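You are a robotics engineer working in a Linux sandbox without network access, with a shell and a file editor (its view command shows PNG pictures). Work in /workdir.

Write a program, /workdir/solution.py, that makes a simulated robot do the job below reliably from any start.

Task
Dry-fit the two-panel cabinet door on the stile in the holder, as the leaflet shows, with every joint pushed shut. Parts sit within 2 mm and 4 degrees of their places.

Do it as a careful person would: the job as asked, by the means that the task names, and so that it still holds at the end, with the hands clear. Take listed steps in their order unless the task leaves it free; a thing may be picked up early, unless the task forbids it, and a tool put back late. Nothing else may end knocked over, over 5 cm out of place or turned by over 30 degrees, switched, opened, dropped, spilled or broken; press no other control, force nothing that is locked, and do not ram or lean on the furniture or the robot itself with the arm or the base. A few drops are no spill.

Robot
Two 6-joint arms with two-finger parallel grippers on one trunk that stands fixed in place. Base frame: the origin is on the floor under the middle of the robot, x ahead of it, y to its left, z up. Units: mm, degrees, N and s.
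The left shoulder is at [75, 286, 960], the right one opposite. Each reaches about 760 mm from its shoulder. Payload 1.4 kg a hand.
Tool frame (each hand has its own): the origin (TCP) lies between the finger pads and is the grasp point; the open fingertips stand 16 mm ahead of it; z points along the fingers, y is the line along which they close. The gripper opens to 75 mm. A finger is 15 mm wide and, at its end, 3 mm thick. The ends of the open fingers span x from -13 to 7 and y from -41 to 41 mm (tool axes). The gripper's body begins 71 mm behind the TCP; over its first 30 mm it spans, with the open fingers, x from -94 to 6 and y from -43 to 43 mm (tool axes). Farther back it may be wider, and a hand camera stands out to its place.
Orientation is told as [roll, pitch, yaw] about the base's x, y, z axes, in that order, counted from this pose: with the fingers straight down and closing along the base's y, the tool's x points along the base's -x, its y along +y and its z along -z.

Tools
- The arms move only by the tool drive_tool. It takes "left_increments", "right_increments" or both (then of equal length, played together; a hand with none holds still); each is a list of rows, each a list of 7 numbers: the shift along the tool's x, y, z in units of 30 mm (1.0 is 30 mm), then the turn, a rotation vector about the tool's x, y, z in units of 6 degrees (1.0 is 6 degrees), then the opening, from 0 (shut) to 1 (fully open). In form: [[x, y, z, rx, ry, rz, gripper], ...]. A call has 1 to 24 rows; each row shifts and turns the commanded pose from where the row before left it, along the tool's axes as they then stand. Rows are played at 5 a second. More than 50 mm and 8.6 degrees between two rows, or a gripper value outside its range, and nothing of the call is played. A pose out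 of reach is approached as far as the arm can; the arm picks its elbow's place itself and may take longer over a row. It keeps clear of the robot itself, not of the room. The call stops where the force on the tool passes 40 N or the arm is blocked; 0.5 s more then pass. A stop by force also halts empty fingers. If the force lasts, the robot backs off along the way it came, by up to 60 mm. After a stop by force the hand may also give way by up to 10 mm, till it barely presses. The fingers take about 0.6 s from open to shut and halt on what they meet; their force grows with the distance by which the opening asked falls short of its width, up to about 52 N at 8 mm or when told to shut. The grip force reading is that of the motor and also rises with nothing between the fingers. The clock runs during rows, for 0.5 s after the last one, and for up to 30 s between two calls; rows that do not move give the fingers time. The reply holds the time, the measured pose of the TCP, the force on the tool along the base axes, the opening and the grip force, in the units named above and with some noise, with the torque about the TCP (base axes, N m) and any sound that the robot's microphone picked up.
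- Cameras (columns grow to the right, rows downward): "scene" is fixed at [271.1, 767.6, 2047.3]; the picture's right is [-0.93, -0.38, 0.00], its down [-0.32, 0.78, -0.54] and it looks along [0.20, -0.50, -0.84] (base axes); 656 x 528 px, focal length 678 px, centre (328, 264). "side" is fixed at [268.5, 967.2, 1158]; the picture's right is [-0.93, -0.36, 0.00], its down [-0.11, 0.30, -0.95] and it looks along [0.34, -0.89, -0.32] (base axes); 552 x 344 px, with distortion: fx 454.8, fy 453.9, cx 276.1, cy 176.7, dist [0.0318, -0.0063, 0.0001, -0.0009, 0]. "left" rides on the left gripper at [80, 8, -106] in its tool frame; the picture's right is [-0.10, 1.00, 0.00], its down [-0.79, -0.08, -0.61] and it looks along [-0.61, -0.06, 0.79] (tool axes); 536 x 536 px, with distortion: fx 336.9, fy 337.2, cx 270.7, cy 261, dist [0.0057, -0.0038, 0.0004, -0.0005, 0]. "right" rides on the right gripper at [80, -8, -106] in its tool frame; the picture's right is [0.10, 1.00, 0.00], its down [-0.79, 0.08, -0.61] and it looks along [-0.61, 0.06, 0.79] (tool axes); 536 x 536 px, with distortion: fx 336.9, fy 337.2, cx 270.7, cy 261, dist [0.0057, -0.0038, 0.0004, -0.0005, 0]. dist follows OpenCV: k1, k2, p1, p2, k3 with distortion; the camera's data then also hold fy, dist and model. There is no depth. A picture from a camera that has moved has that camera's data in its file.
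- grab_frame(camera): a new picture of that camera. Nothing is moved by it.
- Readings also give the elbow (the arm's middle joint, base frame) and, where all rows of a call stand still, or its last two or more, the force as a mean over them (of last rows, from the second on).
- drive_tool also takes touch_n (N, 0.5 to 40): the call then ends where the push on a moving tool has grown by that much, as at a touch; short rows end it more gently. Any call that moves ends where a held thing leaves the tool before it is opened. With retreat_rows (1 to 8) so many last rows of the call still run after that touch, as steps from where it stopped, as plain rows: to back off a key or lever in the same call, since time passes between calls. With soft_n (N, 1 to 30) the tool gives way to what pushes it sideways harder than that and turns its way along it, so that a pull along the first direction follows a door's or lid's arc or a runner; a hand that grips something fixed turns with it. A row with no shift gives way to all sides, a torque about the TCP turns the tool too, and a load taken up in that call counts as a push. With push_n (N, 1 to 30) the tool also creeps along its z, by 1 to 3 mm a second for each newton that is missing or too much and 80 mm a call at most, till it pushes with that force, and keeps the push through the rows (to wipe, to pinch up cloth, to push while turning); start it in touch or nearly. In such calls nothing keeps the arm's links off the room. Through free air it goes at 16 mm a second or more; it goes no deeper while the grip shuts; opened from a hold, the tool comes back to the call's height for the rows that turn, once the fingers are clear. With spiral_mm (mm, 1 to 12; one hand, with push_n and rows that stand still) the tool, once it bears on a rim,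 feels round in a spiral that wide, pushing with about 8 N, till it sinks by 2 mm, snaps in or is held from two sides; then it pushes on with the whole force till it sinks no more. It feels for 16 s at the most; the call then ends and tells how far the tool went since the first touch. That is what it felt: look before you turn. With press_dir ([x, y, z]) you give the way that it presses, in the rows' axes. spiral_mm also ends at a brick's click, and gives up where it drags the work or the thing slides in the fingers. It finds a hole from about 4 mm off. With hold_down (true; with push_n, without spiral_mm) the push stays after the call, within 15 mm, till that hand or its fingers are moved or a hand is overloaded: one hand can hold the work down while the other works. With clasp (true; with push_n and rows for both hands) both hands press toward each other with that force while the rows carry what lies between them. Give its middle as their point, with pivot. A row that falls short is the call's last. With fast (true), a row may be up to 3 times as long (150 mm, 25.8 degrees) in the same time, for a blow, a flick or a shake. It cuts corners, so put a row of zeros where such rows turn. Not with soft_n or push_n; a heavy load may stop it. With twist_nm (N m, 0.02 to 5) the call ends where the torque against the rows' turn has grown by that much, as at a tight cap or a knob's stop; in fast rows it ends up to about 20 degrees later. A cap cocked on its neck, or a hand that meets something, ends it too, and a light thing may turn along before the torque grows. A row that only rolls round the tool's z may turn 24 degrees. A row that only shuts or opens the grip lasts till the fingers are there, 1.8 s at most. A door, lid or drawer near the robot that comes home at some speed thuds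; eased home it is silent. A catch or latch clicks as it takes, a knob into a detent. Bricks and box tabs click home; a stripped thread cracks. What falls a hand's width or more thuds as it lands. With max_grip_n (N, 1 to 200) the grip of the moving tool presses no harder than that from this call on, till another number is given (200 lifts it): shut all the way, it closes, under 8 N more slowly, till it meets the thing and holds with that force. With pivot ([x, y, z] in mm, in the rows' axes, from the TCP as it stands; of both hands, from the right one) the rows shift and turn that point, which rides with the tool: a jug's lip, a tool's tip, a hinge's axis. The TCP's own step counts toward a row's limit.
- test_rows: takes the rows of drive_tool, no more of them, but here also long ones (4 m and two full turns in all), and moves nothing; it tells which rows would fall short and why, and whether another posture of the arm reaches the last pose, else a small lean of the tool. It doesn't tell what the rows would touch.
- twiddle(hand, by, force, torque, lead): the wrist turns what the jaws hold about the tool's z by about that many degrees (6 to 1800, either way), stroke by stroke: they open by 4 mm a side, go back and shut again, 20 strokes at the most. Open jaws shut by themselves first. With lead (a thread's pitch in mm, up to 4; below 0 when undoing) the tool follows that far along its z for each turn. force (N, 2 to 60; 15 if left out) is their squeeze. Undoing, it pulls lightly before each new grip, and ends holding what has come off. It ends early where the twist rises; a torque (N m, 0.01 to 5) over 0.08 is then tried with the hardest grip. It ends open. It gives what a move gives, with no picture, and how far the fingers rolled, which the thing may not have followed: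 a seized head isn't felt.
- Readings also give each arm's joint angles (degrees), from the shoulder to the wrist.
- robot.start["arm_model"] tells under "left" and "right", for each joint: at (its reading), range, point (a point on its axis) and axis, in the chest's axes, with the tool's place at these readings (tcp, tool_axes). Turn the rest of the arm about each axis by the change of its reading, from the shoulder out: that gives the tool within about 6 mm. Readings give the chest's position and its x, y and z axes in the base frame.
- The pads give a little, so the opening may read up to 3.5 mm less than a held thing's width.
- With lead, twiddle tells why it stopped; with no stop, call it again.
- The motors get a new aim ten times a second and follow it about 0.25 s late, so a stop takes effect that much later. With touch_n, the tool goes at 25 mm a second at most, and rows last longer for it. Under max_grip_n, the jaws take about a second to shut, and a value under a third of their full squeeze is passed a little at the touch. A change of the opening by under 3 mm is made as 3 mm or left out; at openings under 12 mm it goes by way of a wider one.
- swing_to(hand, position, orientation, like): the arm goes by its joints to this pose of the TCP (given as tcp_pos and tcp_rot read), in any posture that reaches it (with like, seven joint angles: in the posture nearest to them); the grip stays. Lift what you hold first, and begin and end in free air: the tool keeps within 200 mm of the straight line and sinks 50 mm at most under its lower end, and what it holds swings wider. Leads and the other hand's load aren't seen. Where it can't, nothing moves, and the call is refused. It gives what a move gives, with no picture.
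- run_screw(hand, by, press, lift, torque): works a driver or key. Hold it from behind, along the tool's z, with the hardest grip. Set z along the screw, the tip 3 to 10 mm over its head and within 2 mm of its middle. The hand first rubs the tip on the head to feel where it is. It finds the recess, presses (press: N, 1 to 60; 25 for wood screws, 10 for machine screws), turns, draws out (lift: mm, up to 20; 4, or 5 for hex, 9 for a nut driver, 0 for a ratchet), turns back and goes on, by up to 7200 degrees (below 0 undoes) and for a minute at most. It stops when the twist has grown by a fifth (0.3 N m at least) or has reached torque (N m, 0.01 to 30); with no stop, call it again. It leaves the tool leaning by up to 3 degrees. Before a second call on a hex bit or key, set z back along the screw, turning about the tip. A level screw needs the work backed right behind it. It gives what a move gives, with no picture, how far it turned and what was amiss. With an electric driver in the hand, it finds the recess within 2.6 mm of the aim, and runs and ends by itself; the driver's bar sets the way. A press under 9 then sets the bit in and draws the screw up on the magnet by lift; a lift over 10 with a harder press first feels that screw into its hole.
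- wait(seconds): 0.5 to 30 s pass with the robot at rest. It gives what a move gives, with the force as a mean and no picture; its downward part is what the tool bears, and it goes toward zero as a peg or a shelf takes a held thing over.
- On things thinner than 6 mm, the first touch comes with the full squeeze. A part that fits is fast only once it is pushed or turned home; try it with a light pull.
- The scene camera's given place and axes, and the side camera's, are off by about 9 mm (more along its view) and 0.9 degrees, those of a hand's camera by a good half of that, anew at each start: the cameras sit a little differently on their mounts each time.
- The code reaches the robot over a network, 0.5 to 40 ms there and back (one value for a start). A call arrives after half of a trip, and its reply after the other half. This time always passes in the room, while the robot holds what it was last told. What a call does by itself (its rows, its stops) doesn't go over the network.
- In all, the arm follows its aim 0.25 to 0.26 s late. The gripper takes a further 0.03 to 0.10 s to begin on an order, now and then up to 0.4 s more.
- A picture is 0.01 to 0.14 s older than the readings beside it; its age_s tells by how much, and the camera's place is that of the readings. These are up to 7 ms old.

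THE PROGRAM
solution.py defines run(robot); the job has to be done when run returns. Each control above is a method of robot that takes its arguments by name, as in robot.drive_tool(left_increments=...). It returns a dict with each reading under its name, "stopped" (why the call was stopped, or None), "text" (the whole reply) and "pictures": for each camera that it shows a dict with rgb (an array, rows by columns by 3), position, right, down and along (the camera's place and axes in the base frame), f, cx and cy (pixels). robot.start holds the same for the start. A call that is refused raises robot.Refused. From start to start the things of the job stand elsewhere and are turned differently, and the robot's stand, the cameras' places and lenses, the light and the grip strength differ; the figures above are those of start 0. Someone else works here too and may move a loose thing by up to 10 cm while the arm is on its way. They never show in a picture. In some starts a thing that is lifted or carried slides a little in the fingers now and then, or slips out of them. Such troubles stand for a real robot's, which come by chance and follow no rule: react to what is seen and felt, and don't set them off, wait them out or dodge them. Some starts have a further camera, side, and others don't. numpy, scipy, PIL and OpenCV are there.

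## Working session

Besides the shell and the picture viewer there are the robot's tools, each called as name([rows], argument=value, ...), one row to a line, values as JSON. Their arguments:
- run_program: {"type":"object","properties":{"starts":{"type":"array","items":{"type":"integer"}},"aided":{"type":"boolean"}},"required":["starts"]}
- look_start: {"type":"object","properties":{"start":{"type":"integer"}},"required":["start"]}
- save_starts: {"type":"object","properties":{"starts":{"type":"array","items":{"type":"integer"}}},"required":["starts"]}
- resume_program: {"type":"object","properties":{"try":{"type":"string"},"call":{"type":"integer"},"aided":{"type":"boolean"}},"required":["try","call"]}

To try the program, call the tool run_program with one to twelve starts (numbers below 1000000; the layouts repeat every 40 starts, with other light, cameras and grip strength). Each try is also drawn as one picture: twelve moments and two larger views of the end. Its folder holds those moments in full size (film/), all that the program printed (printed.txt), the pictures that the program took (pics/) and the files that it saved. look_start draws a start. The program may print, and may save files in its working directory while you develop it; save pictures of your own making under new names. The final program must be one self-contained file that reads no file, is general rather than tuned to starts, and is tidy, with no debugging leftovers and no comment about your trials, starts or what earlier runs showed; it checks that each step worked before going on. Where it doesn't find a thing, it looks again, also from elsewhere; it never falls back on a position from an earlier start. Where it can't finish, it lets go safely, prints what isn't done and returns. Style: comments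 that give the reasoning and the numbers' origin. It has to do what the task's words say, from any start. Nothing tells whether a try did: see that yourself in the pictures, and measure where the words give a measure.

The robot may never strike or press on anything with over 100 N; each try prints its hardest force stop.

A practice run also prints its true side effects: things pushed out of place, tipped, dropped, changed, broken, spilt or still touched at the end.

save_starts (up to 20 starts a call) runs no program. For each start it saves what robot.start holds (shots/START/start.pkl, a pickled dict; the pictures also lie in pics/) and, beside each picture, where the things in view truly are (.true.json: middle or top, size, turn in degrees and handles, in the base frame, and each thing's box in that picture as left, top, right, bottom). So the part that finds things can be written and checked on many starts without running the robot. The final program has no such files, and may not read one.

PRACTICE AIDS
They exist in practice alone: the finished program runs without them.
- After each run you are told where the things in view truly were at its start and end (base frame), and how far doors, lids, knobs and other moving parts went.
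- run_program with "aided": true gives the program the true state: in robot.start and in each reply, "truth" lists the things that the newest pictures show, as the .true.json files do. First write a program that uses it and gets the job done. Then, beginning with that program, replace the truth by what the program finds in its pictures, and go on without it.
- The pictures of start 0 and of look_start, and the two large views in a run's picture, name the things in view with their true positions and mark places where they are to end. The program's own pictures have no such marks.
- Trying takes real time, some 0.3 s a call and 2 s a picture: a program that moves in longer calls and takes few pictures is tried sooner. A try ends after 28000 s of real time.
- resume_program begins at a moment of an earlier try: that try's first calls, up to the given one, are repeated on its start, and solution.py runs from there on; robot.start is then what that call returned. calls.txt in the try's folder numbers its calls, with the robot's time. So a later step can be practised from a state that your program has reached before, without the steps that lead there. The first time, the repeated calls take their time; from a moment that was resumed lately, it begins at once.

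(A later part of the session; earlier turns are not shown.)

```bash
cd /workdir; cat src/f_parts.py src/g_cell.py
```

```text
# ---------------------------------------------------------------------------
# The parts: how they can be gripped, and where they go
# ---------------------------------------------------------------------------

HALF_TURNS = [pose(R) for R in (EYE, rz(180), rx(180), ry(180))]


def grips(closing, points, approaches, beyond, cost=0.0):
    """Tool poses that close along a part's axis, with the tips `beyond` mm past a point."""
    return [(pose(np.column_stack([np.cross(y, z), y, z]), p + (beyond - 16) * z), closing, cost)
            for p in np.array(points, float) for z in approaches
            for y in (EYE[closing], -EYE[closing])]


def fan(middle, axis, angles):
    return turn(axis, np.array(angles)) @ middle


class Kind:
    """`flips` leave the part the same; the grasps are given once and repeated for every flip."""

    def __init__(self, shape, weight, flips, grasps, lift=32, leans=(0,)):
        self.shape, self.weight, self.flips = shape, weight, np.array(flips)
        self.lift, self.leans = lift, leans
        radius = shape.half[1]
        x, z = grid(*[np.linspace(radius - h, h - radius, int(np.ceil(h / 9)) + 1)
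                      for h in shape.half[::2]])
        self.balls, self.radii = np.column_stack([x, 0 * x, z]), np.full(len(x), radius)
        rows = {tuple((flip @ T).round(1).ravel() + 0.0): (flip @ T, 2 * shape.half[axis], cost)
                for flip in HALF_TURNS for T, axis, cost in grasps}
        T, width, cost = map(np.array, zip(*rows.values()))
        palm = hand_centres(T, width)[:, ~FINGER_BALLS]
        free = box_gaps(palm, HAND_BALLS[~FINGER_BALLS, 3], np.eye(4), shape.half).min(1) > 5
        self.grasps = Grasps(T[free], width[free], cost[free])

    def flip_between(self, a, b, within):
        """The flip that turns pose a into pose b, to within so many degrees, or None."""
        return next((flip for flip in self.flips if norm(log6(inv(a @ flip) @ b)[3:]) < within), None)


class Grasps:
    def __init__(self, T, width, cost):
        self.T, self.width, self.cost = T, width, cost

    def __getitem__(self, index):
        return Grasps(self.T[index], self.width[index], self.cost[index])


def rail_grasps():
    """Across the width the fingers cross the grooves; along them they could slip in."""
    return (grips(0, [(0, 0, z) for z in (0, 22, 44)], fan(Y, 0, range(-60, 61, 15)), 5)
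            + grips(1, [(0, 0, z) for z in (0, 25, 50)], fan(-Z, 1, range(0, 151, 30)), 3, 0.1))


# Weights are those of pine, beech and plywood of these sizes.
TENON_KIND = Kind(TENON, 0.04, HALF_TURNS,
                  grips(0, [(0, 0, 10.5)], fan(-Z, 0, (0, 20, 35, 45, 52, 60, 70, 80, 90)), 6.5)
                  + grips(0, [(0, 0, 10.5)], fan(-Z, 0, (60, 75, 90, 105, 120)), 1.0, 1.0)
                  + grips(1, [(0, 0, 10.5)], fan(-Z, 1, (0, 25, 50, 75)), 4.5, 0.2))
NARROW_KIND = Kind(NARROW_RAIL, 0.5, HALF_TURNS[::2], rail_grasps())
WIDE_KIND = Kind(WIDE_RAIL, 0.6, HALF_TURNS, rail_grasps())
STILE_KIND = Kind(STILE, 1.5, HALF_TURNS[:2], [
    grasp for x in (0, 32, 60) for grasp in
    grips(1, [(x, 0, 8)], fan(-Z, 1, range(-60, 61, 15)), 2, x / 150)
    + (grips(2, [(x, 0, 0)], fan(Y, 2, range(-45, 46, 15)), 5, x / 150) if x else [])],
    45, (0, 10, 20, 30, 40))
PANEL_KIND = Kind(PANEL, 0.6, HALF_TURNS,
                  grips(1, [(x, 0, 60) for x in (0, 24, 48)], fan(-Z, 1, range(-60, 61, 20)), 3)
                  + grips(1, [(48.5, 0, z) for z in (0, 30, 58)],
                          fan(-X, 1, range(-60, 61, 20)), 3), 40, (0, 10, 20, 30, 40))


class Part(Body):
    shape = property(lambda self: self.kind.shape)      # a closer look may change a rail's kind

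    def __init__(self, name, kind, T=np.eye(4), carrier=None):
        self.name, self.kind, self.T, self.carrier, self.examined = name, kind, T, carrier, False
        self.home = carrier and (carrier, inv(carrier.T) @ T)       # its place in its tray


class Seat:
    """A part's place on its host. It goes in straight down, and meets its mates `entry` mm above.

    Each of its `ways` is an angle by which the hand may be out of line with it (where the arm
    does not reach otherwise), a height at which the hand lets go, and the cost of that. `joints`
    are the places along it where it is a push fit, and `pushes` the forces that the grip passes
    on. A part with square edges has no lead-in, so it comes in tilted by `wedge` degrees.
    """

    def __init__(self, name, kind, host, offset, entry, ways, joints=(), pushes=(), wedge=0):
        self.name, self.kind, self.host, self.offset = name, kind, host, offset
        self.entry, self.ways, self.joints = entry, ways, joints
        self.pushes, self.wedge = pushes, wedge
        self.part = None

    @property
    def T(self):
        return (self.host.part if isinstance(self.host, Seat) else self.host).T @ self.offset

    def flip(self, part):
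        """How a part that is at least started into this seat is turned in it, or else None."""
        misses = self.misses(part.T)
        if part.kind is self.kind and np.abs(misses[:, :2]).max() < 4 and (
                -4 < misses[:, 2].max() < self.entry - 1):
            return self.kind.flip_between(self.T, part.T, 12)

    def snap(self, T):
        """The pose nearest to T that the seat allows: only height and a little tilt are free."""
        off = log6(inv(self.T) @ T)
        half = self.kind.shape.half
        if self.gaps(T).max() < 0.5:
            return self.T
        # The play is about half a millimetre at the mouth; a long part tilts by its joints' gaps.
        loose = 0.6 / max(self.entry - abs(off[2]), 8) / DEG
        tilt = np.clip(off[3:5], -loose, loose)
        tilt[1] = off[4] if half[0] > half[2] else tilt[1]
        foot = Z * (8 - half[2]) * np.sign(self.T[2, 2])
        return self.T @ shift(z=off[2]) @ about(foot, rx(tilt[0]) @ ry(tilt[1]))

    def gaps(self, T):
        """How far each joint stands open."""
        ends = self.kind.shape.half[0] * np.array([-1, 1])
        return np.interp(self.joints or [0], ends, self.misses(T)[:, 2])

    def misses(self, T):
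        """How far each end of the lower edge of a part at T is off: along, across and up."""
        half = self.kind.shape.half
        R = inv(self.T)[:3, :3] @ T[:3, :3]
        ends = np.array([(s * half[0], 0, -half[2] * np.sign(self.T[2, 2])) for s in (-1, 1)])
        off = apply(T, ends * np.sign(np.diag(R))) - apply(self.T, ends)
        return off @ np.column_stack([self.T[:3, 0], np.cross(Z, self.T[:3, 0]), Z])


def seats(holder):
    """The leaflet's six steps. A tenon goes in by half its length; the grooves are 8.6 mm deep."""
    def tenon(name, host, offset):
        return Seat(name, TENON_KIND, host, offset, 19.5, [(0, 0, 0), (0, 6, 0.8)], [0], (14, 22))

    places = list(zip(("left", "middle", "right"), MORTISES))
    stile = Seat("lower stile", STILE_KIND, holder, np.eye(4), 30, wedge=8, ways=[(0, 0, 0)]
                 + [(lean, 24, 0.3 + (lean / 12) ** 2) for lean in (4, 8, 12, 15, 19, 24, 30)])
    rails = [Seat(f"{name} rail", NARROW_KIND if x else WIDE_KIND, stile,
                  pose(rz(180 * (x > 0)), (x, 0, 87.5)), 19.5, [(0, 0, 0)], [0], (16, 26, 34))
             for name, x in places]
    panels = [Seat(f"{name} panel", PANEL_KIND, stile, shift(x, 0, 86), 138.6, wedge=16,
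                   ways=[(lean, hold, hold / 80 + lean / 30 + (lean / 25) ** 2)
                         for lean in (0, 8, 15, 22, 30, 38) for hold in (0, 20, 45, 80)])
              for name, x in zip(("left", "right"), BAYS)]
    top = Seat("upper stile", STILE_KIND, stile, pose(rx(180), (0, 0, 175)), 19.5,
               [(0, 0, 0), (0, 9, 0.2), (0, 14, 0.5)], MORTISES, (16,))
    return [stile, *(tenon(f"lower {name} tenon", stile, shift(x, 0, 22.5)) for name, x in places),
            *rails, *panels,
            *(tenon(f"upper {name} tenon", rail, shift(z=65)) for (name, _), rail in zip(places, rails)),
            top]


# ---------------------------------------------------------------------------
# The work cell: what is known of the things, looking at them, and getting past them
# ---------------------------------------------------------------------------

SOFT = 0.5                              # less support than this: not seen where it was expected
PARKED = np.array([-85, 0, 88, 80, 90, 0.0])    # beside the shoulder, hiding none of the bench


def zone(lo, hi):
    middle, half = bounds(corners(lo, hi))
    return Body("zone", block_shape(2 * half), shift(*middle))


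class Cell:
    def __init__(self, robot):
        self.robot, self.bodies = robot, []
        self.left, self.right = self.arms = [Arm(robot, name) for name in ("left", "right")]
        self.left.other, self.right.other = self.right, self.left
        self.rng = np.random.default_rng(1)
        self.holder, self.door = None, []       # door: the parts that are in their seats
        self.seats, self.unseen = [], []
        self.cameras = {}                       # the poses of the room's cameras, once known
        self.setbacks = 0                       # at the present step
        self.missing = []                       # groups of bodies whose place is not known
        self.keep_out = [zone((-150, -460, 0), (160, 460, 850))]        # the robot's own trunk

    @property
    def fixed(self):
        return [self.holder, *self.door]

    def group(self, body):
        """A body by itself, or a tray followed by all that stands in it."""
        tray = body.carrier or body
        return [tray] + [other for other in self.bodies if other.carrier is tray]

    def leaders(self):
        return [body for body in self.bodies if not body.carrier and body not in self.fixed]

    def lose(self, body):
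        group = self.group(body)
        group[0].examined = False
        for bodies in (self.bodies, self.door):
            bodies[:] = [other for other in bodies if other not in group]
        self.missing.append(group)

    def open_seats(self):
        return [seat for seat in self.seats if seat.part not in self.door]

    def seat(self, seat, part, flip):
        """From now on the part counts as a piece of the door, with the axes of its seat."""
        seat.part, part.T, part.examined = part, seat.snap(part.T @ inv(flip)), True
        self.door.append(part)

    def hand_with(self, part):
        return next((arm for arm in self.arms if arm.held is part), None)

    # -- looking

    def picture(self, camera):
        view = View(self.robot.grab_frame(camera=camera)["pictures"][camera])
        view.screens = [arm.screen() for arm in self.arms]
        return view

    def view(self, arm):
        view = self.picture(arm.name)
        view.T = arm.tool() @ arm.mount
        return view

    def look(self, arms, freedoms=(), reach=12, views=None):
        """Fits the hand cameras, and what the freedoms set free, to new pictures.

        Nothing is changed unless every freed body that is in sight was found.
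        """
        views = views or [self.view(arm) for arm in arms]
        cameras = [Freedom([view] + [arm.held] * bool(arm.held), view.T, arm.camera_doubt())
                   for arm, view in zip(arms, views)]
        freed = [body for freedom in freedoms for body in freedom.members]
        fit = Fit(views, list(dict.fromkeys(self.fixed + freed)), self.bodies,
                  [*freedoms, *cameras], reach)
        fit.found = fit.support()[0] > SOFT and fit.support()[1] > 8 and all(
            share > SOFT or length < 5 for share, length in
            (fit.support(freedom.members) for freedom in freedoms))
        if not fit.found:
            fit.place(0 * fit.x)
            return fit
        for arm, view, camera in zip(arms, views, cameras):
            share, length = fit.support(self.fixed, view)
            if share > 0.6 and length > 60:
                arm.learn(view.T, fit.covariance(camera))
            arm.fix(view.T)
        for arm in self.arms:
            if arm.held:
                arm.grasp = inv(arm.held.T) @ arm.tool() if arm.held in freed else arm.grasp
        return fit

    def resting(self, body, mm):
        """A loose thing can slide on the bench; so can a tray, with all that stands in it."""
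        group = self.group(body)
        return Freedom(group, pose(EYE, group[0].T[:3, 3]), [mm, mm, 0.4, 0.3, 0.3, mm / 3])

    def loose(self, body, mm):
        """As above; besides, a part in a tray has some play in it, and a panel may lean."""
        return [self.resting(body, mm)] + [
            Freedom([part], part.T @ shift(z=-part.shape.half[2]), [1, 0.3, 0.3, 2, 0.3, 0.3])
            for part in self.group(body)[1:] if part is body or part.shape is PANEL]

    def rocking(self):
        """The door has about 1 mm of play along the holder, and can lean a little in it."""
        slide = np.clip((inv(self.holder.T) @ self.door[0].T)[0, 3], -1.2, 1.2)
        back = self.holder.T @ shift(slide) @ inv(self.door[0].T)
        for part in self.door:
            part.T = back @ part.T
        return Freedom(list(self.door), self.holder.T @ shift(z=-22.5),
                       [0.6, 0.25, 0.3, 0.4, 0.1, 0.08])

    @staticmethod
    def in_jaws(arm, mm=2.5, degrees=5.0, tilt=0.8):
        """A gripped part can slide along the pads and turn about the line of closing."""
        return Freedom([arm.held], arm.tool() @ shift(*PINCH), [mm, 0.4, mm, tilt, degrees, tilt])

    # -- getting about

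    def obstacles(self, *but):
        """While something tall is missing, all the room that it might take up is kept out of."""
        unseen = any(body.shape is LEAFLET or body.shape is PANEL and body.carrier
                     for group in self.missing for body in group)
        return [body for body in self.bodies + self.keep_out + self.unseen * unseen if body not in but]

    def gaps(self, arm, q, opening=None, but=()):
        """How far the arm, and what it holds, stays clear of all else in these postures."""
        balls, other = arm.balls(q, opening), arm.other.balls()
        things = self.obstacles(arm.held, *but)
        gap = np.minimum(body_gap(balls, ARM_RADII, things),
                         ball_gap(balls, ARM_RADII, other, ARM_RADII))
        if arm.held:
            kind = arm.held.kind
            part = apply(arm.tool(q) @ inv(arm.grasp), kind.balls)
            own = slice(len(HAND_BALLS), None)
            gap = np.minimum.reduce([
                gap, body_gap(part, kind.radii, things), ball_gap(part, kind.radii, other, ARM_RADII),
                ball_gap(part, kind.radii, balls[..., own, :], ARM_RADII[own])])
        return gap

    def route(self, arm, goal):
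        """The shortest clear way over a few likely stops; its legs are only checked when needed."""
        ends = np.array([arm.q, goal])
        tools, end_gaps = arm.tool(ends), self.gaps(arm, ends)

        def clear(q):
            # The soft arm strays by about 10 mm on the way; near the ends less room must do.
            away = norm(arm.tool(q)[:, None, :3, 3] - tools[:, :3, 3])
            needed = np.minimum((end_gaps - 2 + 0.25 * away).min(1), 20 if arm.sightings else 45)
            return self.gaps(arm, q) > needed

        stops = [shift(back, 0, up) @ tools @ shift(z=out) for back, up, out in
                 ((0, 50, 0), (0, 0, -60), (-40, 110, 0), (-90, 60, 0), (-90, 190, 0))]
        stops, leeway = arm.solve(np.vstack(stops))
        stops = stops[leeway > 2]
        for count in (0, 60, 200):
            share = self.rng.uniform(size=(count, 6))
            extra = ends[0] + share * (ends[1] - ends[0]) + self.rng.normal(size=(count, 6)) * 22
            nodes = np.clip(np.vstack([stops, extra - (0, 15, 0, 0, 0, 0)]), LOW + 4, HIGH - 4)
            nodes[:, 2] = np.maximum(nodes[:, 2], 22)
            nodes = np.vstack([ends, nodes[clear(nodes)]]) if len(nodes) else ends
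            length = norm((nodes[:, None] - nodes) * (8, 8, 6, 4, 3, 2)) + 30
            checked = set()
            for _ in range(150):
                total, before = dijkstra(length, indices=1, return_predecessors=True)
                if np.isinf(total[0]):
                    break
                way = [0]
                while way[-1] != 1:
                    way.append(before[way[-1]])
                for a, b in set(zip(way, way[1:])) - checked:
                    leg = np.linspace(nodes[a], nodes[b], int(length[a, b] / 18) + 2)[1:-1]
                    if not clear(leg).all():
                        length[a, b] = length[b, a] = np.inf
                        break
                    checked.add((a, b))
                else:
                    return list(nodes[way[1:]])
        raise NoWay(f"the {arm.name} arm finds no clear way")

    def travel(self, arm, T):
        arm.local = np.eye(4)
        arm.carry()
        goal, leeway = arm.solve(T)
        if leeway < -3:
            raise NoWay(f"the {arm.name} arm does not reach")
        arm.through(self.route(arm, np.clip(goal, LOW, HIGH)), 24 if arm.held else 32, learn=0.8)

    def park(self, arm):
        if norm(arm.q - PARKED) > 12:
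            arm.local = np.eye(4)
            self.travel(arm, arm.tool(PARKED))

    def watch(self, arm, points, avoid=(), across=(), fresh=(), dips=(8, 22, 36, 50, 65),
              ranges=(190, 260, 340)):
        """Takes the arm's camera to where it sees the points, off the other arm's postures `avoid`.

        A line of sight at right angles to the ways `across` is preferred, and a posture unlike the
        postures `fresh`.
        """
        middle = points.mean(0)
        heading, dip, spin, far = grid(range(-100, 101, 20), dips, range(-90, 91, 45), ranges)
        # The fingers fill the picture's lower half, so the points go 16 degrees above its middle.
        sight = rz(heading) @ ry(dip)
        upside_down = np.array([[0, 0, 1], [1, 0, 0], [0, 1, 0]])
        cameras = pose(sight @ upside_down @ rz(spin) @ rx(-16),
                       middle - far[:, None] * sight[..., 0])
        q, leeway = arm.solve(cameras @ inv(arm.mount))
        cost = far / 200 + np.abs(spin) / 400 + norm(q - arm.q) / 400
        for way in across:
            cost += 1.5 * np.abs(sight[..., 0] @ way)
        for posture in fresh:
            cost += 3 * np.exp(-(norm(q - posture) / 60) ** 2)
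        index = np.flatnonzero(leeway > 10)
        index = index[self.gaps(arm, q[index]) > (22 if arm.sightings else 55)]
        other, screens = arm.other, [arm.other.screen()]
        walls = [body for body in self.fixed if not overlaps(points, [body])]
        for posture in avoid:
            index = index[ball_gap(arm.balls(q[index]), ARM_RADII, other.balls(posture, OPEN),
                                   ARM_RADII) > 30]
            screens = [Body("hand", screens[0].shape, other.tool(posture))]
        local = apply(inv(cameras), points)
        slope = local[..., :2] / np.maximum(local[..., 2:], 1)
        seen = (np.abs(slope) < 0.72).all(2) & (slope[..., 1] < -0.05)
        index = index[np.argsort((cost - 5 * seen.mean(1))[index])][:120]
        for i in index:
            seen[i] &= first_hit(cameras[i, :3, 3], points, screens + walls) > 1
        for i in index[np.argsort((cost - 5 * seen.mean(1))[index])][:15:3]:
            with contextlib.suppress(NoWay):
                return self.travel(arm, cameras[i] @ inv(arm.mount))
        raise NoWay(f"the {arm.name} arm finds no place to look from")

    def attend(self, arm, poses, points):
        """Brings the arm to the first of its poses, with the other hand watching from the side."""
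        watch = functools.partial(self.watch, arm.other, points, avoid=arm.solve(np.array(poses))[0],
                                  across=[(poses[0] @ arm.mount)[:3, 2]])
        try:
            watch()
            self.travel(arm, poses[0])
        except NoWay as e:
            say('NOWAY', e)
            with contextlib.suppress(NoWay):
                self.park(arm.other)
            self.travel(arm, poses[0])
            with contextlib.suppress(NoWay):
                watch()

    # -- the cameras on the hands

    def find_fingers(self, arm):
        """Locates the camera on its mount from the fingertips, seen dark against the wall."""
        for pitch, heading in ((78, -10), (88, -35), (70, 10), (95, 0)):
            self.travel(arm, pose(rz(heading * arm.side) @ ry(-pitch) @ DOWN,
                                  (450, 300 * arm.side, 1120)))
            mounts = []
            for opening in (45, OPEN):
                arm.jaws(opening)
                mounts.append(mount_from_tips(self.picture(arm.name), arm.side, arm.width))
            if np.abs(log6(inv(mounts[0]) @ mounts[1])).max() < 0.8:
                arm.mount = mounts[1]
                return
        raise Setback(f"the {arm.name} camera does not show its fingertips")


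def mount_from_tips(view, side, width):
    """The camera's pose in the tool's frame that puts both fingertips where the picture has them."""
    view.T = nominal = camera_mount(side)
    tips = np.array([(FINGERTIP + width / 2 * Y) * (1, sign, 1) for sign in (-1, 1)])
    seen = []
    for tip in tips:
        # A window round the tip, enlarged five times and turned so that the tip points up.
        at, beside = view.project(np.array([tip, tip + Y]))
        right = unit(beside - at)
        up = np.array([right[1], -right[0]])
        v, u = np.mgrid[-45:45:0.2, -45:45:0.2]
        where = (at + u[..., None] * right - v[..., None] * up).astype(np.float32)
        grey = cv2.remap(view.channels[..., 0], where, None, cv2.INTER_CUBIC)
        dark = grey < (np.percentile(grey, 3) + np.percentile(grey, 60)) / 2
        top = np.argmax(dark.any(1))
        seen.append(where[top, int(np.flatnonzero(dark[top:top + 7].any(0)).mean()) if dark.any()
                          else 0])

    def misses(x):
        view.T = nominal @ exp6([*x[:3], 0, 0, x[3]])
        return np.append((view.project(tips) - seen).ravel(), x[3] / 5)

    misses(least_squares(misses, np.zeros(4)).x)
    return view.T
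```

```bash
cd /workdir; cat src/h_plan.py src/i_skills.py
```

```text
# ---------------------------------------------------------------------------
# Planning: which hand grips a part how, and whether it has to change hands on its way
# ---------------------------------------------------------------------------

APPROACH = 42.0                         # a grasp is looked at from this far back along the fingers
HANDOVER = 1.0                          # costs are counted in hand-overs


def tipped(T, axis, angle, centre=None):
    """Tool poses turned about an axis through their pinch, or through another centre."""
    R = exp6(np.concatenate([0 * axis, axis * angle], -1))[..., :3, :3]
    centre = apply(T, PINCH) if centre is None else centre
    return pose(R, centre - (R @ centre[..., None])[..., 0]) @ T


def cramp(gap, leeway):
    """What it costs to work close to things, or close to the arm's limits."""
    return np.where((gap > 0.5) & (leeway > 1), 0.7 * np.clip(1 - gap / 8, 0, 1)
                    + 0.6 * np.clip(1 - leeway / 35, 0, 1) ** 2, np.inf)


def pick_pose(arm, part, grasp, lean):
    """Where the jaws shut. A leaning hand tips the part into line as it grips and lifts."""
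    T = part.T @ grasp
    across = unit(T[..., :3, 1] * (1, 1, 0))
    outward = np.sign((across * (T[..., :3, 3] - (60, 300 * arm.side, 0))).sum(-1, keepdims=True))
    return tipped(T, np.cross(across * outward, Z), lean)


def pick_opening(width, lean):
    return np.minimum(width + 20 + lean / 2, OPEN)


def pick_options(cell, arm, part):
    """The cost of each grasp for taking the part from where it rests, and the lean it needs."""
    grasps = part.kind.grasps
    best, leans = np.full(len(grasps.T), np.inf), np.zeros(len(grasps.T))
    for lean in part.kind.leans:
        T = pick_pose(arm, part, grasps.T, lean)
        q, leeway = arm.solve(np.array([T, T @ shift(z=-APPROACH / 2), T @ shift(z=-APPROACH),
                                        shift(z=part.kind.lift) @ T]))
        leeway, cost = leeway.min(0), grasps.cost + (lean / 25) ** 2
        i = np.flatnonzero((leeway > 1) & (cost < best))
        balls = arm.balls(q[:3, i], pick_opening(grasps.width[i], lean))
        cost = cost[i] + cramp(body_gap(balls, ARM_RADII, cell.obstacles()).min(0), leeway[i])
        leans[i[cost < best[i]]] = lean
        best[i] = np.minimum(best[i], cost)
    return best, leans


class Fitting:
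    """One way to put a part into its seat: turned by a flip, with the hand leaning forward."""

    def __init__(self, seat, flip, lean, hold):
        self.seat, self.flip, self.lean, self.hold = seat, flip, lean, hold
        self.tilt = max(lean, seat.wedge)       # of the part as it arrives
        # A squat part that is let go at the mouth rights itself by its weight.
        self.last_tilt = lean if hold > seat.entry - 8 else 0

    def tool(self, grasp, height, tilt, beyond=0.0):
        """The tool's pose with the part above its seat, tilted toward the robot about its foot.

        The foot is the near lower edge, `beyond` mm farther from the robot than in the seat. Below
        a tilt of `lean` the hand turns no more, and the part has to turn between the fingers.
        """
        T, half = self.seat.T, self.seat.kind.shape.half
        axis = T[:3, 0] * -np.sign(T[1, 0])
        away = np.cross(Z, axis)
        T = pose(EYE, Z * height + away * beyond) @ T
        foot = T[:3, 3] - Z * half[2] - away * half[1]
        return tipped(tipped(T @ self.flip @ grasp, axis, tilt, foot), axis, max(self.lean - tilt, 0))


def seat_options(cell, arm, part, seat, grasps):
    """The cost of each grasp for fitting the part, and the way that it would be fitted."""
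    best, ways = np.full(len(grasps.T), np.inf), np.full(len(grasps.T), None)
    things = cell.obstacles(part)
    for (lean, hold, extra), flip in itertools.product(seat.ways, part.kind.flips):
        way = Fitting(seat, flip, lean, hold)
        cost = grasps.cost + extra
        i = np.flatnonzero(cost < best)
        G = grasps.T[i]
        last = way.tool(G, hold, way.last_tilt)
        q, leeway = arm.solve(np.array([last, last @ shift(z=-25),
                                        way.tool(G, seat.entry - 2, way.last_tilt),
                                        way.tool(G, seat.entry + 10, way.tilt)]))
        leeway = leeway.min(0)
        i, q, leeway = i[leeway > 1], q[:, leeway > 1], leeway[leeway > 1]
        gap = body_gap(arm.balls(q, grasps.width[i] + 6), ARM_RADII, things).min(0)
        cost = cost[i] + cramp(gap, leeway) + bool(seat.joints) * arm.give(q[0]) / 25
        ways[i[cost < best[i]]] = way
        best[i] = np.minimum(best[i], cost)
    return best, ways


class Meetings:
    """Random poses of a part in the air over the bench, where both hands may reach it."""

    def __init__(self, cell, part):
        self.cell, self.part, count = cell, part, 700
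        x = max(cell.holder.T[0, 3] - 150, 390)
        self.T = pose(Rotation.random(count, random_state=cell.rng).as_matrix(),
                      cell.rng.uniform((x - 30, -70, 860), (x + 40, 70, 1080), (count, 3)))

    def reached(self, arm, grasps):
        return arm.solve(self.T @ grasps.T[:, None])[1] > 20

    def costs(self, giver, given, taken):
        """For every pair of a grasp of the giver and one of the other hand."""
        chances = self.reached(giver, given) @ self.reached(giver.other, taken).T.astype(float)
        cost = np.full(chances.shape, np.inf)
        holding = hand_centres(given.T, given.width + 6)
        taking = hand_centres(taken.T, pick_opening(taken.width, 0) - 6)
        for i, row in enumerate(chances):
            j = np.flatnonzero(row > 1)
            gap = ball_gap(holding[i], HAND_BALLS[:, 3], taking[j], HAND_BALLS[:, 3])
            cost[i, j] = np.where(gap > 4, HANDOVER + 1 / row[j] + np.clip(1 - gap / 16, 0, 1),
                                  np.inf)
        return cost

    def best(self, giver, given, taken):
        """The part's pose at which one pair of grasps has the most room, or None."""
        taker, kind, things = giver.other, self.part.kind, self.cell.obstacles(self.part)
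        backs = shift(z=np.array([0, -APPROACH / 2, -APPROACH]))[:, None]
        (a, a_leeway), (b, b_leeway) = (arm.solve(self.T @ G.T @ backs)
                                        for arm, G in ((giver, given), (taker, taken)))
        leeway = np.minimum(a_leeway, b_leeway).min(0)
        i = np.flatnonzero(leeway > 8)
        a, b = giver.balls(a[:, i], given.width + 8), taker.balls(b[:, i], taken.width + 14)
        part, arms = apply(self.T[i], kind.balls), slice(len(HAND_BALLS), None)
        room = np.minimum.reduce([
            body_gap(a, ARM_RADII, things).min(0), body_gap(b, ARM_RADII, things).min(0),
            body_gap(part, kind.radii, things),
            *(ball_gap(p[0][:, arms], ARM_RADII[arms], q[0], ARM_RADII) for p, q in ((a, b), (b, a))),
            *(ball_gap(p[0][:, arms], ARM_RADII[arms], part, kind.radii) for p in (a, b))])
        hands = np.minimum(ball_gap(a[0], ARM_RADII, b, ARM_RADII),
                           ball_gap(a, ARM_RADII, b[0], ARM_RADII)).min(0)
        cost = self.T[i, 2, 3] / 200 - np.minimum(room, 45) / 30 - np.minimum(leeway[i], 50) / 50
        cost[(room < 18) | (hands < 2)] = np.inf
        return self.T[i[cost.argmin()]] if np.isfinite(cost).any() else None


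def cheapest(cost, count):
    index = np.argsort(cost)[:count]
    return index[np.isfinite(cost[index])]


class Plan:
    """The cheapest chain of grasps from where a part is into its seat; only its start is kept.

    `arm` has or takes the part by `grasp` (leaning by `lean`). It then fits it in the `way`
    given, or else passes it on at the pose `meeting` to the other hand's grasp `taken`.
    """

    def __init__(self, cell, part, seat):
        self.part, grasps, self.cost = part, part.kind.grasps[:], np.inf
        # What has failed is not just repeated: each setback makes the choice more random.
        grasps.cost = grasps.cost + cell.rng.uniform(0, 0.2 * cell.setbacks, len(grasps.cost))
        self.way = self.meeting = None
        ends = {arm: seat_options(cell, arm, part, seat, grasps) for arm in cell.arms}
        holder = cell.hand_with(part)
        if holder:
            held = Grasps(holder.grasp[None], np.array([holder.width]),
                          np.array([0.5 * max(cell.setbacks - 1, 0)]))
            starts = {holder: (held, np.zeros(1), np.zeros(1))}
        else:
            starts = {arm: (grasps, *pick_options(cell, arm, part)) for arm in cell.arms}
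        for arm, (first, cost, leans) in starts.items():
            end, ways = seat_options(cell, arm, part, seat, first) if holder else ends[arm]
            i = np.argmin(cost + end)
            if cost[i] + end[i] < self.cost:
                self.cost, self.way = cost[i] + end[i], ways[i]
                self.arm, self.grasp, self.lean = arm, first[i], leans[i]
        meetings = Meetings(cell, part)
        for twice, (arm, (first, cost, leans)) in itertools.product((0, 1), starts.items()):
            end = ends[arm if twice else arm.other][0]
            if cost.min() + end.min() + (1 + twice) * HANDOVER >= self.cost:
                continue
            i, k = cheapest(cost, 12 if twice else 36), cheapest(end, 16 if twice else 48)
            if twice:
                j = np.arange(len(grasps.T))
                back = meetings.costs(arm, grasps[k], grasps).T + end[k]
            else:
                j, back = k, end[k, None]
            there = cost[i, None] + meetings.costs(arm, first[i], grasps[j]) + grasps.cost[j]
            for _ in range(25):
                total = there + back.min(1)
                a, b = np.unravel_index(total.argmin(), total.shape)
                c = back[b].argmin()
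                if total[a, b] >= self.cost:
                    break
                if twice and meetings.best(arm.other, grasps[j[b]], grasps[k[c]]) is None:
                    back[b, c] = np.inf
                elif (meeting := meetings.best(arm, first[i[a]], grasps[j[b]])) is None:
                    there[a, b] = np.inf
                else:
                    self.cost, self.way, self.meeting = total[a, b], None, meeting
                    self.arm, self.grasp, self.lean = arm, first[i[a]], leans[i[a]]
                    self.taken = grasps[j[b]]


# ---------------------------------------------------------------------------
# Taking a part, and passing it from hand to hand
# ---------------------------------------------------------------------------

HINGE = 8                               # a pinch (N) that still lets a part turn out of line


def clamp(arm, part, width, squeeze=200):
    """Shuts the jaws and, if they close on the part, notes how it must now lie between them."""
    before = part.T
    arm.jaws(0, squeeze)
    if not -4.5 < arm.width - width < (2.5 if squeeze > HINGE else 12):
        raise Setback(f"the jaws did not close on the {part.name}")
    grasp = inv(before) @ arm.tool()
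    closing = grasp[:3, 1]
    axis = EYE[np.abs(closing).argmax()] * np.sign(closing[np.abs(closing).argmax()])
    grasp = tipped(grasp, unit(np.cross(closing, axis)), angle_between(closing, axis))
    grasp[:3, 3] -= axis * (axis @ grasp[:3, 3])
    arm.other.held, part.carrier, part.examined = None, None, False
    arm.held, arm.grasp, arm.gripped = part, grasp, width


def close_in(cell, arm, goal, freedoms):
    """Brings the open jaws round a part in two stages, each after a look."""
    for stop, mm, reach in ((APPROACH / 2, 8, 30), (0, 2, 10)):
        if not cell.look([arm], freedoms(mm), reach).found:
            raise Setback("the part is not where it was")
        off = log6(inv(goal()) @ arm.tool())[:3]
        if norm(off[:2]) > 3:
            arm.move(goal() @ shift(z=off[2]))
        arm.settle(goal() @ shift(z=-stop))


def take(cell, plan, part):
    arm, grasp = plan.arm, plan.grasp

    def goal():
        return pick_pose(arm, part, grasp.T, plan.lean)

    cell.park(arm.other)
    arm.jaws(pick_opening(grasp.width, plan.lean))
    cell.travel(arm, goal() @ shift(z=-APPROACH))
    cell.group(part)[0].examined = False        # until the close look has borne it out
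    close_in(cell, arm, goal, lambda mm: cell.loose(part, mm))
    cell.group(part)[0].examined = True
    # A leaning hand must not force a part round while it is still in its slot.
    lifted, gentle = shift(z=part.kind.lift) @ goal(), plan.lean and part.carrier
    clamp(arm, part, grasp.width, HINGE if gentle else 200)
    say('clamped', arm.width, log6(inv(grasp.T) @ arm.grasp))
    arm.move(lifted)
    if gentle:
        arm.jaws(0)
    cell.look([arm], [cell.in_jaws(arm)], 20)


def hand_over(cell, plan, part):
    giver, taker, taken = plan.arm, plan.arm.other, plan.taken
    if ball_gap(giver.balls(giver.solve(plan.meeting @ giver.grasp)[0]), ARM_RADII,
                taker.balls(), ARM_RADII) < 60:
        cell.park(taker)
    cell.travel(giver, plan.meeting @ giver.grasp)
    taker.jaws(pick_opening(taken.width, 0) - 4)
    cell.travel(taker, part.T @ taken.T @ shift(z=-APPROACH))
    close_in(cell, taker, lambda: part.T @ taken.T, lambda mm: [in_space(part, mm, mm / 2)])
    clamp(taker, part, taken.width)
    giver.jaws(giver.width + 16)
    giver.move(giver.tool() @ shift(z=-APPROACH))
    cell.look([taker], [cell.in_jaws(taker)], 20)


def put_down(cell, arm):
    """Lays the held part on a free spot of the bench, as flat as the grasp allows."""
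    part, count = arm.held, 3000
    R = (rz(cell.rng.uniform(0, 360, count)) @ rx(15 * cell.rng.integers(24, size=count))
         @ ry(90 * cell.rng.integers(4, size=count)))
    places = cell.holder.T[:3, 3] + cell.rng.uniform((-190, -500, 0), (100, 500, 0), (count, 3))
    places[:, 2] = TABLE + np.abs(R[:, 2]) @ part.shape.half
    T = pose(R, places)
    q, leeway = arm.solve(np.array([T, shift(z=30) @ T]) @ arm.grasp)
    i = np.flatnonzero(leeway.min(0) > 5)
    room = body_gap(apply(T[i], part.kind.balls), part.kind.radii, cell.obstacles(part), bench=False)
    gap = body_gap(arm.balls(q[0, i], arm.width + 14), ARM_RADII, cell.obstacles(part))
    cost = places[i, 2] / 5 - room / 20 + cramp(np.minimum(gap, room - 8), leeway.min(0)[i])
    if not np.isfinite(cost).any():
        raise Setback(f"there is no room to put the {part.name} down")
    goal = T[i[cost.argmin()]] @ arm.grasp
    cell.park(arm.other)
    cell.travel(arm, shift(z=30) @ goal)
    arm.move(shift(z=-2) @ goal, speed=4)
    let_go(arm)


def let_go(arm):
    arm.relax()
    arm.held = None
    arm.jaws(arm.width + 14)
    arm.move(arm.tool() @ shift(z=-32))
```

```bash
cd /workdir; cat src/j_fitting.py src/l_job.py
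```

```text
# ---------------------------------------------------------------------------
# Putting a part into its seat, and pushing it home
# ---------------------------------------------------------------------------

SHUT = 0.9                              # a joint with a smaller gap (mm) is taken as shut
FORCES = (18, 27, 35, 41)               # push fits take up to about 25 N; the robot stops at 40
# What the pictures cannot resolve is searched for, a little way along and across the door.
SEARCH = ((0, 0), (0, 0), (0, 1.5), (0, -1.5), (1.5, 0), (-1.5, 0))


def look_at_joint(cell, freedom, reach=12):
    """Both hand cameras look, so that neither has to judge a distance along its line of sight."""
    standing = cell.door and cell.door[0] not in freedom.members
    freedoms = [freedom] + [cell.rocking() for _ in range(bool(standing))]
    views = [cell.view(arm) for arm in cell.arms]
    for _ in range(3):
        if cell.look(cell.arms, freedoms, reach, views).found:
            return
        freedom.spread, reach = 2 * freedom.spread, 1.7 * reach
    raise Setback("the part is not seen at its seat")


def lower_edge(arm, way):
    """The two ends of the held part's lower edge, in the tool's frame."""
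    half, up = way.seat.kind.shape.half, np.sign(way.seat.T[2, 2])
    return apply(inv(way.flip @ arm.grasp), [(s * half[0], 0, -half[2] * up) for s in (-1, 1)])


def line_up(cell, arm, way, offset):
    """Brings the part's lower edge to just above where it goes in."""
    seat = way.seat
    beyond = seat.kind.shape.half[1] * 0.8 if seat.wedge else 0
    for height in (7, 4, 4, 4, 4):
        look_at_joint(cell, cell.in_jaws(arm))
        goal = shift(*offset) @ way.tool(arm.grasp, seat.entry + height, way.tilt, beyond)
        ends = lower_edge(arm, way)
        off = apply(arm.tool(), ends) - apply(goal, ends)
        say('line', height, off.ravel())
        if height == 4 and norm(off[:, :2]).max() < 1.0 and np.abs(off[:, 2]).max() < 3:
            return
        arm.settle(goal, 0.8, points=ends)


def plug_in(cell, arm, way, offset):
    """Lowers a part onto its tapered tenons; tells whether it went past their tips."""
    seat, part = way.seat, arm.held
    arm.move(shift(*offset) @ way.tool(arm.grasp, seat.entry - 3, 0), speed=3)
    say('down', seat.misses(part.T).ravel(), arm.force)
    if seat.misses(part.T)[:, 2].max() > seat.entry - 3.5:
        arm.shove(4, 6)
    look_at_joint(cell, cell.in_jaws(arm))
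    say('plug', seat.misses(part.T).ravel(), arm.force)
    misses = seat.misses(part.T)
    return misses[:, 2].max() < seat.entry - 2 and np.abs(misses[:, :2]).max() < 4


def wedge_in(cell, arm, way, offset):
    """Sets the tilted part's foot into the slot, draws it against the near wall and rights it.

    The arm is too soft to press by overshooting, so it is told the forces: down, and toward itself.
    """
    seat, part, grasp = way.seat, arm.held, arm.grasp

    def go(stages, down, back, point=lower_edge(arm, way).mean(0)):
        path, _ = arm.solve(np.array([shift(*offset) @ way.tool(grasp, seat.entry - depth, tilt, beyond)
                                      for depth, tilt, beyond in stages]))
        arm.through(list(path), 8, force=-down * Z - back * X, point=point)
        say('wedge', np.array(stages[-1]), seat.misses(part.T).ravel(), arm.force, arm.width)

    go([(2, way.tilt, 0.8 * seat.kind.shape.half[1])], 2, 0)
    go([(3, way.tilt, 0)], 2.5, 3.5)
    if way.tilt > way.lean:
        go([(4, tilt, 0) for tilt in np.linspace(way.tilt, way.lean, 4)], 2.5, 2)
    if way.lean > way.last_tilt:
        arm.jaws(0, HINGE)
        go([(5, tilt, 0) for tilt in np.linspace(way.lean, 0, 6)], 2.5, 0)
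        arm.grasp = inv(shift(z=seat.entry) @ seat.T @ way.flip) @ way.tool(grasp, seat.entry, 0)
    if not way.last_tilt:
        go([(10, 0, 0), (18, 0, 0)], 2, 0, PINCH)
    look_at_joint(cell, cell.in_jaws(arm, 3, 3, tilt=3))
    misses = seat.misses(part.T)
    say('wedged', misses.ravel(), log6(inv(seat.T @ way.flip) @ part.T))
    if misses[:, 2].max() > seat.entry - (0.5 if way.last_tilt else 7) or np.abs(misses[:, :2]).max() > 4:
        return False
    if not way.last_tilt:
        go([(depth, 0, 0) for depth in np.linspace(22, seat.entry - way.hold, 8)], 2, 0, PINCH)
    return True


def push_home(cell, arm, way):
    """Pushes a gripped part down to where it is to be let go, unless it slides in the jaws."""
    seat, part, grasp = way.seat, arm.held, arm.grasp
    for force in seat.pushes or (5, 5):
        gap = seat.misses(part.T)[:, 2].mean() - way.hold
        if gap < SHUT or norm(log6(inv(grasp) @ arm.grasp)[:3]) > 2.5:
            return
        arm.shove(gap, force)
        say('push', force, seat.misses(part.T).ravel(), arm.force, 'give %.1f' % arm.give(arm.q))
        look_at_joint(cell, cell.in_jaws(arm, 3))
        say('   seen', seat.misses(part.T).ravel(), log6(inv(grasp) @ arm.grasp))


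def in_seat(seat, part, mm):
    """A part in its seat can slide up and down, rock a little, and has some play."""
    half = seat.kind.shape.half
    foot = part.T @ shift(z=(10 - half[2]) * np.sign(part.T[2, 2]))
    rock = min(1.5, mm / half[0] / DEG)
    return Freedom([part], foot, [0.5, 0.3, mm, 1.0, rock, min(1.0, 0.3 / half[0] / DEG)])


def follow_down(cell, way, part):
    """Finds a loose-fitting part that was let go: it may have slid home, part way, or not at all."""
    seat, perched = way.seat, part.T
    views = [cell.view(arm) for arm in cell.arms]
    cell.bodies.remove(part)
    cell.look(cell.arms, views=views)
    cell.bodies.append(part)
    results = []
    for height in (None, *np.arange(0, seat.misses(perched)[:, 2].max() + 4, 8)):
        part.T = perched if height is None else shift(z=height) @ seat.T @ way.flip
        fit = Fit(views, [part], cell.bodies, [in_space(part, 3, 4) if height is None
                                               else in_seat(seat, part, 3)], 12)
        results.append((fit.evidence([part]) * (0.9 if height is None else 1), part.T))
    evidence, part.T = max(results, key=lambda result: result[0])
    say('followed', np.array([e for e, _ in results]), seat.misses(part.T).ravel())
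    if evidence < 0:
        cell.lose(part)
        raise Setback(f"the {part.name} is gone from its seat")


def fit_part(cell, plan, part):
    arm, way, seat = plan.arm, plan.way, plan.way.seat
    half = seat.kind.shape.half
    mouth = seat.T[:3, 3] + Z * (seat.entry - half[2])
    cell.attend(arm, [way.tool(arm.grasp, seat.entry + 16, way.tilt),
                      way.tool(arm.grasp, way.hold, way.last_tilt)],
                mouth + corners((-half[0], 0, 3), (half[0], 0, 25)) @ cell.holder.T[:3, :3].T)
    for along, across in SEARCH:
        offset = cell.holder.T[:3, :3] @ (along, across, 0)
        line_up(cell, arm, way, offset)
        grasp, above = arm.grasp, arm.tool()
        if (wedge_in if seat.wedge else plug_in)(cell, arm, way, offset):
            break
        arm.move(shift(z=above[2, 3] - arm.tool()[2, 3] + 3) @ arm.tool())
        if arm.squeeze == HINGE:
            arm.grasp = grasp
            arm.jaws(0)
    else:
        raise Setback(f"the {part.name} does not go in")
    if not way.last_tilt:
        with contextlib.suppress(Setback):
            push_home(cell, arm, way)
    let_go(arm)
    part.examined = True
    if not seat.joints:
        follow_down(cell, way, part)
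    if seat.flip(part) is None:
        raise Setback(f"the {part.name} has not gone into its seat")
    cell.seat(seat, part, way.flip)


def press_pose(cell, arm, part, point):
    """The cheapest way to set the shut fingertips on a point, and the tool's point that bears."""
    heading, pitch, roll = grid(range(-90, 91, 15), range(0, 76, 6), range(-90, 91, 30))
    R = rz(heading) @ ry(-pitch) @ DOWN @ rz(roll - heading)
    # The tips' lowest edge bears; it is set a little short, as the tips' end holds better on a
    # narrow top than their flank.
    tip = corners((-4.5, -2.5, 16), (3.5, 2.5, 16))
    low = np.exp(-(R @ tip.T)[:, 2] / 0.5)
    bearing = (low / low.sum(1, keepdims=True)) @ tip
    T = pose(R, point - (R @ bearing[..., None])[..., 0])
    q, leeway = arm.solve(np.array([shift(z=14) @ T, shift(z=-8) @ T]))
    # Closing across the door, the tips would be narrow enough to sink into a mortise.
    i = np.flatnonzero((leeway.min(0) > 8) & (np.abs(R[:, 0, 1]) < 0.75))
    gap = body_gap(arm.balls(q[1, i], 0), ARM_RADII, cell.obstacles(part))
    above = body_gap(arm.balls(q[0, i], 0)[:, :len(HAND_BALLS)][:, ~FINGER_BALLS],
                     HAND_BALLS[~FINGER_BALLS, 3], [part]) - 15
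    cost = np.full(len(T), np.inf)
    cost[i] = (pitch[i] / 40 + np.abs(roll[i]) / 300 + arm.give(q[1, i]) / 10
               + cramp(np.minimum(gap, above), leeway.min(0)[i]))
    best = cost.argmin()
    return cost[best], T[best], bearing[best]


def lowered(seat, part, x, by):
    """Where the part is if it has gone down at x; a long one then turns about its other end."""
    if len(seat.joints) < 2 or not x:
        return shift(z=-by) @ part.T
    return part.T @ about(-x * X, ry(by / (2 * x) / DEG * np.sign(part.T[2, 2])))


def press(cell, seat, x, forces):
    """Presses on a part's top at x along it, harder and harder, until that joint has gone down."""
    part = seat.part

    def spot():
        return apply(part.T, (x, 0, part.shape.half[2] * np.sign(part.T[2, 2])))

    def gap():
        return np.interp(x, part.shape.half[0] * np.array([-1, 1]), seat.misses(part.T)[:, 2])

    def look(mm):
        look_at_joint(cell, in_seat(seat, part, mm))
        part.T = seat.snap(part.T)

    options = [(*press_pose(cell, arm, part, spot()), arm) for arm in cell.arms]
    cost, T, bearing, arm = min(options, key=lambda option: option[0])
    if np.isinf(cost):
        raise NoWay("no hand reaches where the part has to be pressed")
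    start = gap()
    arm.jaws(0)
    cell.attend(arm, [shift(z=14) @ T, T], spot() + corners((0, -25, 2), (0, 25, 20)))
    for height in (6, 3):
        look(1.5)
        T[:3, 3] = spot() - T[:3, :3] @ bearing
        arm.settle(shift(z=height) @ T, points=[bearing])
    arm.move(shift(z=-2) @ T, speed=3)
    for force in forces:
        before = apply(arm.tool(), bearing)[2]
        arm.shove(min(gap(), 7), force, bearing)
        sunk = max(before - apply(arm.tool(), bearing)[2], 0)
        part.T = lowered(seat, part, x, min(sunk, gap()))
        look(1.5 + sunk / 2)
        astray = apply(arm.tool(), bearing) - spot()
        say('press', arm.name, x, force, 'give %.1f pitch %.0f sunk %.1f' % (arm.give(arm.q), angle_between(T[:3, 2], -Z), sunk), seat.misses(part.T).ravel(), astray)
        if gap() < max(SHUT, start - 7 if x else 0) or norm(astray) > 5:
            break
    arm.move(shift(z=20) @ arm.tool())


def inspect(cell, seat):
    """Measures how far a part stands proud of its seat, looking from elsewhere if need be."""
    part = seat.part
    for arm in (None, *cell.arms):
        with contextlib.suppress(Setback):
            if arm:
                cell.watch(arm, apply(part.T, part.shape.vertices) + 3 * Z, fresh=[arm.q])
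            look_at_joint(cell, in_seat(seat, part, 2.5))
            say('seated', seat.name, seat.misses(part.T).ravel(), log6(inv(cell.holder.T) @ cell.door[0].T))
            if seat.flip(part) is not None:
                gaps, part.T = seat.gaps(part.T), seat.snap(part.T)
                return gaps
    cell.lose(part)
    raise Setback(f"the {part.name} is not in its seat")


def drive_home(cell, seat):
    """Presses on a part's widest joint until all are shut; tells whether they are."""
    for _ in range(4 * max(len(seat.joints), 1)):
        gaps = inspect(cell, seat)
        if gaps.max() < SHUT:
            return True
        press(cell, seat, (seat.joints or [0])[gaps.argmax()], FORCES if seat.joints else (6, 12))
    return inspect(cell, seat).max() < 1.5 * SHUT


# ---------------------------------------------------------------------------
# The job
# ---------------------------------------------------------------------------

ATTEMPTS = 8                            # at one seat


def kit():
    """All that is to be found on the bench, in groups that move as one."""
    def tray(name, shape, part, kind, places):
        body = Body(name, shape, shift(z=TABLE + shape.half[2]))
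        return [body] + [Part(part, kind, shift(x, y, TABLE + z), body) for x, y, z in places]

    return [[Body("leaflet", LEAFLET, shift(z=TABLE))],
            tray("stand", STAND, "panel", PANEL_KIND, [(0, -28, 78), (0, 28, 78)]),
            tray("block", BLOCK, "tenon", TENON_KIND, zip(*grid((-32.5, 32.5), (-50, 0, 50), [25]))),
            *([Part(name, kind)] for name, kind in [("stile", STILE_KIND), ("rail", NARROW_KIND)] * 2
              + [("rail", WIDE_KIND)])]


def choose(cell, seat):
    """The loose part that is to go into the seat."""
    parts = [body for body in cell.bodies if body.shape is seat.kind.shape and body not in cell.door]
    if not parts:
        raise Setback(f"there is nothing to make the {seat.name} of")
    if seat.kind is STILE_KIND:
        # A stile on or behind the holder must go first: later it could not be got at.
        return max(parts, key=lambda part: apply(part.T, STILE.vertices)[:, 0].max()
                   - 3 * body_gap(apply(part.T, STILE_KIND.balls), STILE_KIND.radii, [cell.holder],
                                  bench=False))
    # The hand's camera trails below it, so the parts nearest to the robot are in its way.
    started = [part for part in parts if seat.flip(part) is not None]
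    return started[0] if started else min(parts, key=lambda part: min(
        pick_options(cell, arm, part)[0].min() for arm in cell.arms)
        + part.T[0, 3] / 200)


def fill(cell, seat):
    """Goes on from whatever state the work is in, until the seat holds its part."""
    for _ in range(6):
        part = cell.left.held or cell.right.held
        if not part:
            survey(cell)
            part = choose(cell, seat)
            if (flip := seat.flip(part)) is not None:
                return cell.seat(seat, part, flip)
        plan = Plan(cell, part, seat)
        if np.isinf(plan.cost):
            if cell.hand_with(part):
                put_down(cell, cell.hand_with(part))
            raise Setback(f"no grasp gets the {part.name} into its seat")
        say('plan %.1f' % plan.cost, plan.arm.name, log6(plan.grasp.T), plan.lean, plan.way and (plan.way.lean, plan.way.hold))
        if not cell.hand_with(part):
            take(cell, plan, part)
        elif plan.way:
            return fit_part(cell, plan, part)
        else:
            hand_over(cell, plan, part)
    raise Setback(f"the {part.name} keeps changing hands")


def regain(cell):
    """After a setback: notes what has slipped out, and gets the hands clear of what they are at."""
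    for arm in cell.arms:
        if arm.slipped():
            cell.lose(arm.held)
            arm.held = None
    for arm in sorted(cell.arms, key=lambda arm: bool(arm.held)):
        with contextlib.suppress(Setback):
            arm.relax()
            if cell.gaps(arm, arm.q) < 8:
                arm.jaws(0 if arm.held else max(arm.opening, arm.width + 12))
                arm.move(shift(z=25) @ arm.tool() if arm.held else arm.tool() @ shift(z=-30))
    for arm in cell.arms:
        with contextlib.suppress(Setback):
            if not arm.held:
                cell.park(arm)


def persist(cell, step, attempts=ATTEMPTS):
    for cell.setbacks in range(attempts):
        try:
            return step()
        except Setback as setback:
            print(f"setback: {setback}")
            say('SETBACK', setback)
            regain(cell)
            if cell.setbacks == attempts - 1:
                raise


def complete(cell, seat):
    say('=====', seat.name)
    if seat in cell.open_seats():
        fill(cell, seat)
    drive_home(cell, seat)      # if it stays a little proud, the parts above will push it home


def finish(cell):
    """A last firm push over each rail shuts whatever joint below still gapes by a hair."""
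    top = cell.seats[-1]
    complete(cell, top)
    for x in top.joints:
        press(cell, top, x, FORCES[2:3])
    if not drive_home(cell, top):
        raise Setback("the joints do not shut")


def run(robot):
    cell = Cell(robot)
    try:
        for arm in cell.arms:
            arm.anchor()
        persist(cell, functools.partial(find_holder, cell), 3)
        cell.missing += kit()
        for seat in cell.seats:
            persist(cell, functools.partial(complete, cell, seat))
        persist(cell, functools.partial(finish, cell))
        print("The door is together.")
    except Setback:
        print("not done:", ", ".join(seat.name for seat in cell.open_seats()) or "the last joints")
    for arm in cell.arms:
        with contextlib.suppress(Setback):
            if arm.held:
                persist(cell, functools.partial(put_down, cell, arm), 3)
    for arm in cell.arms:
        with contextlib.suppress(Setback):
            cell.park(arm)
```

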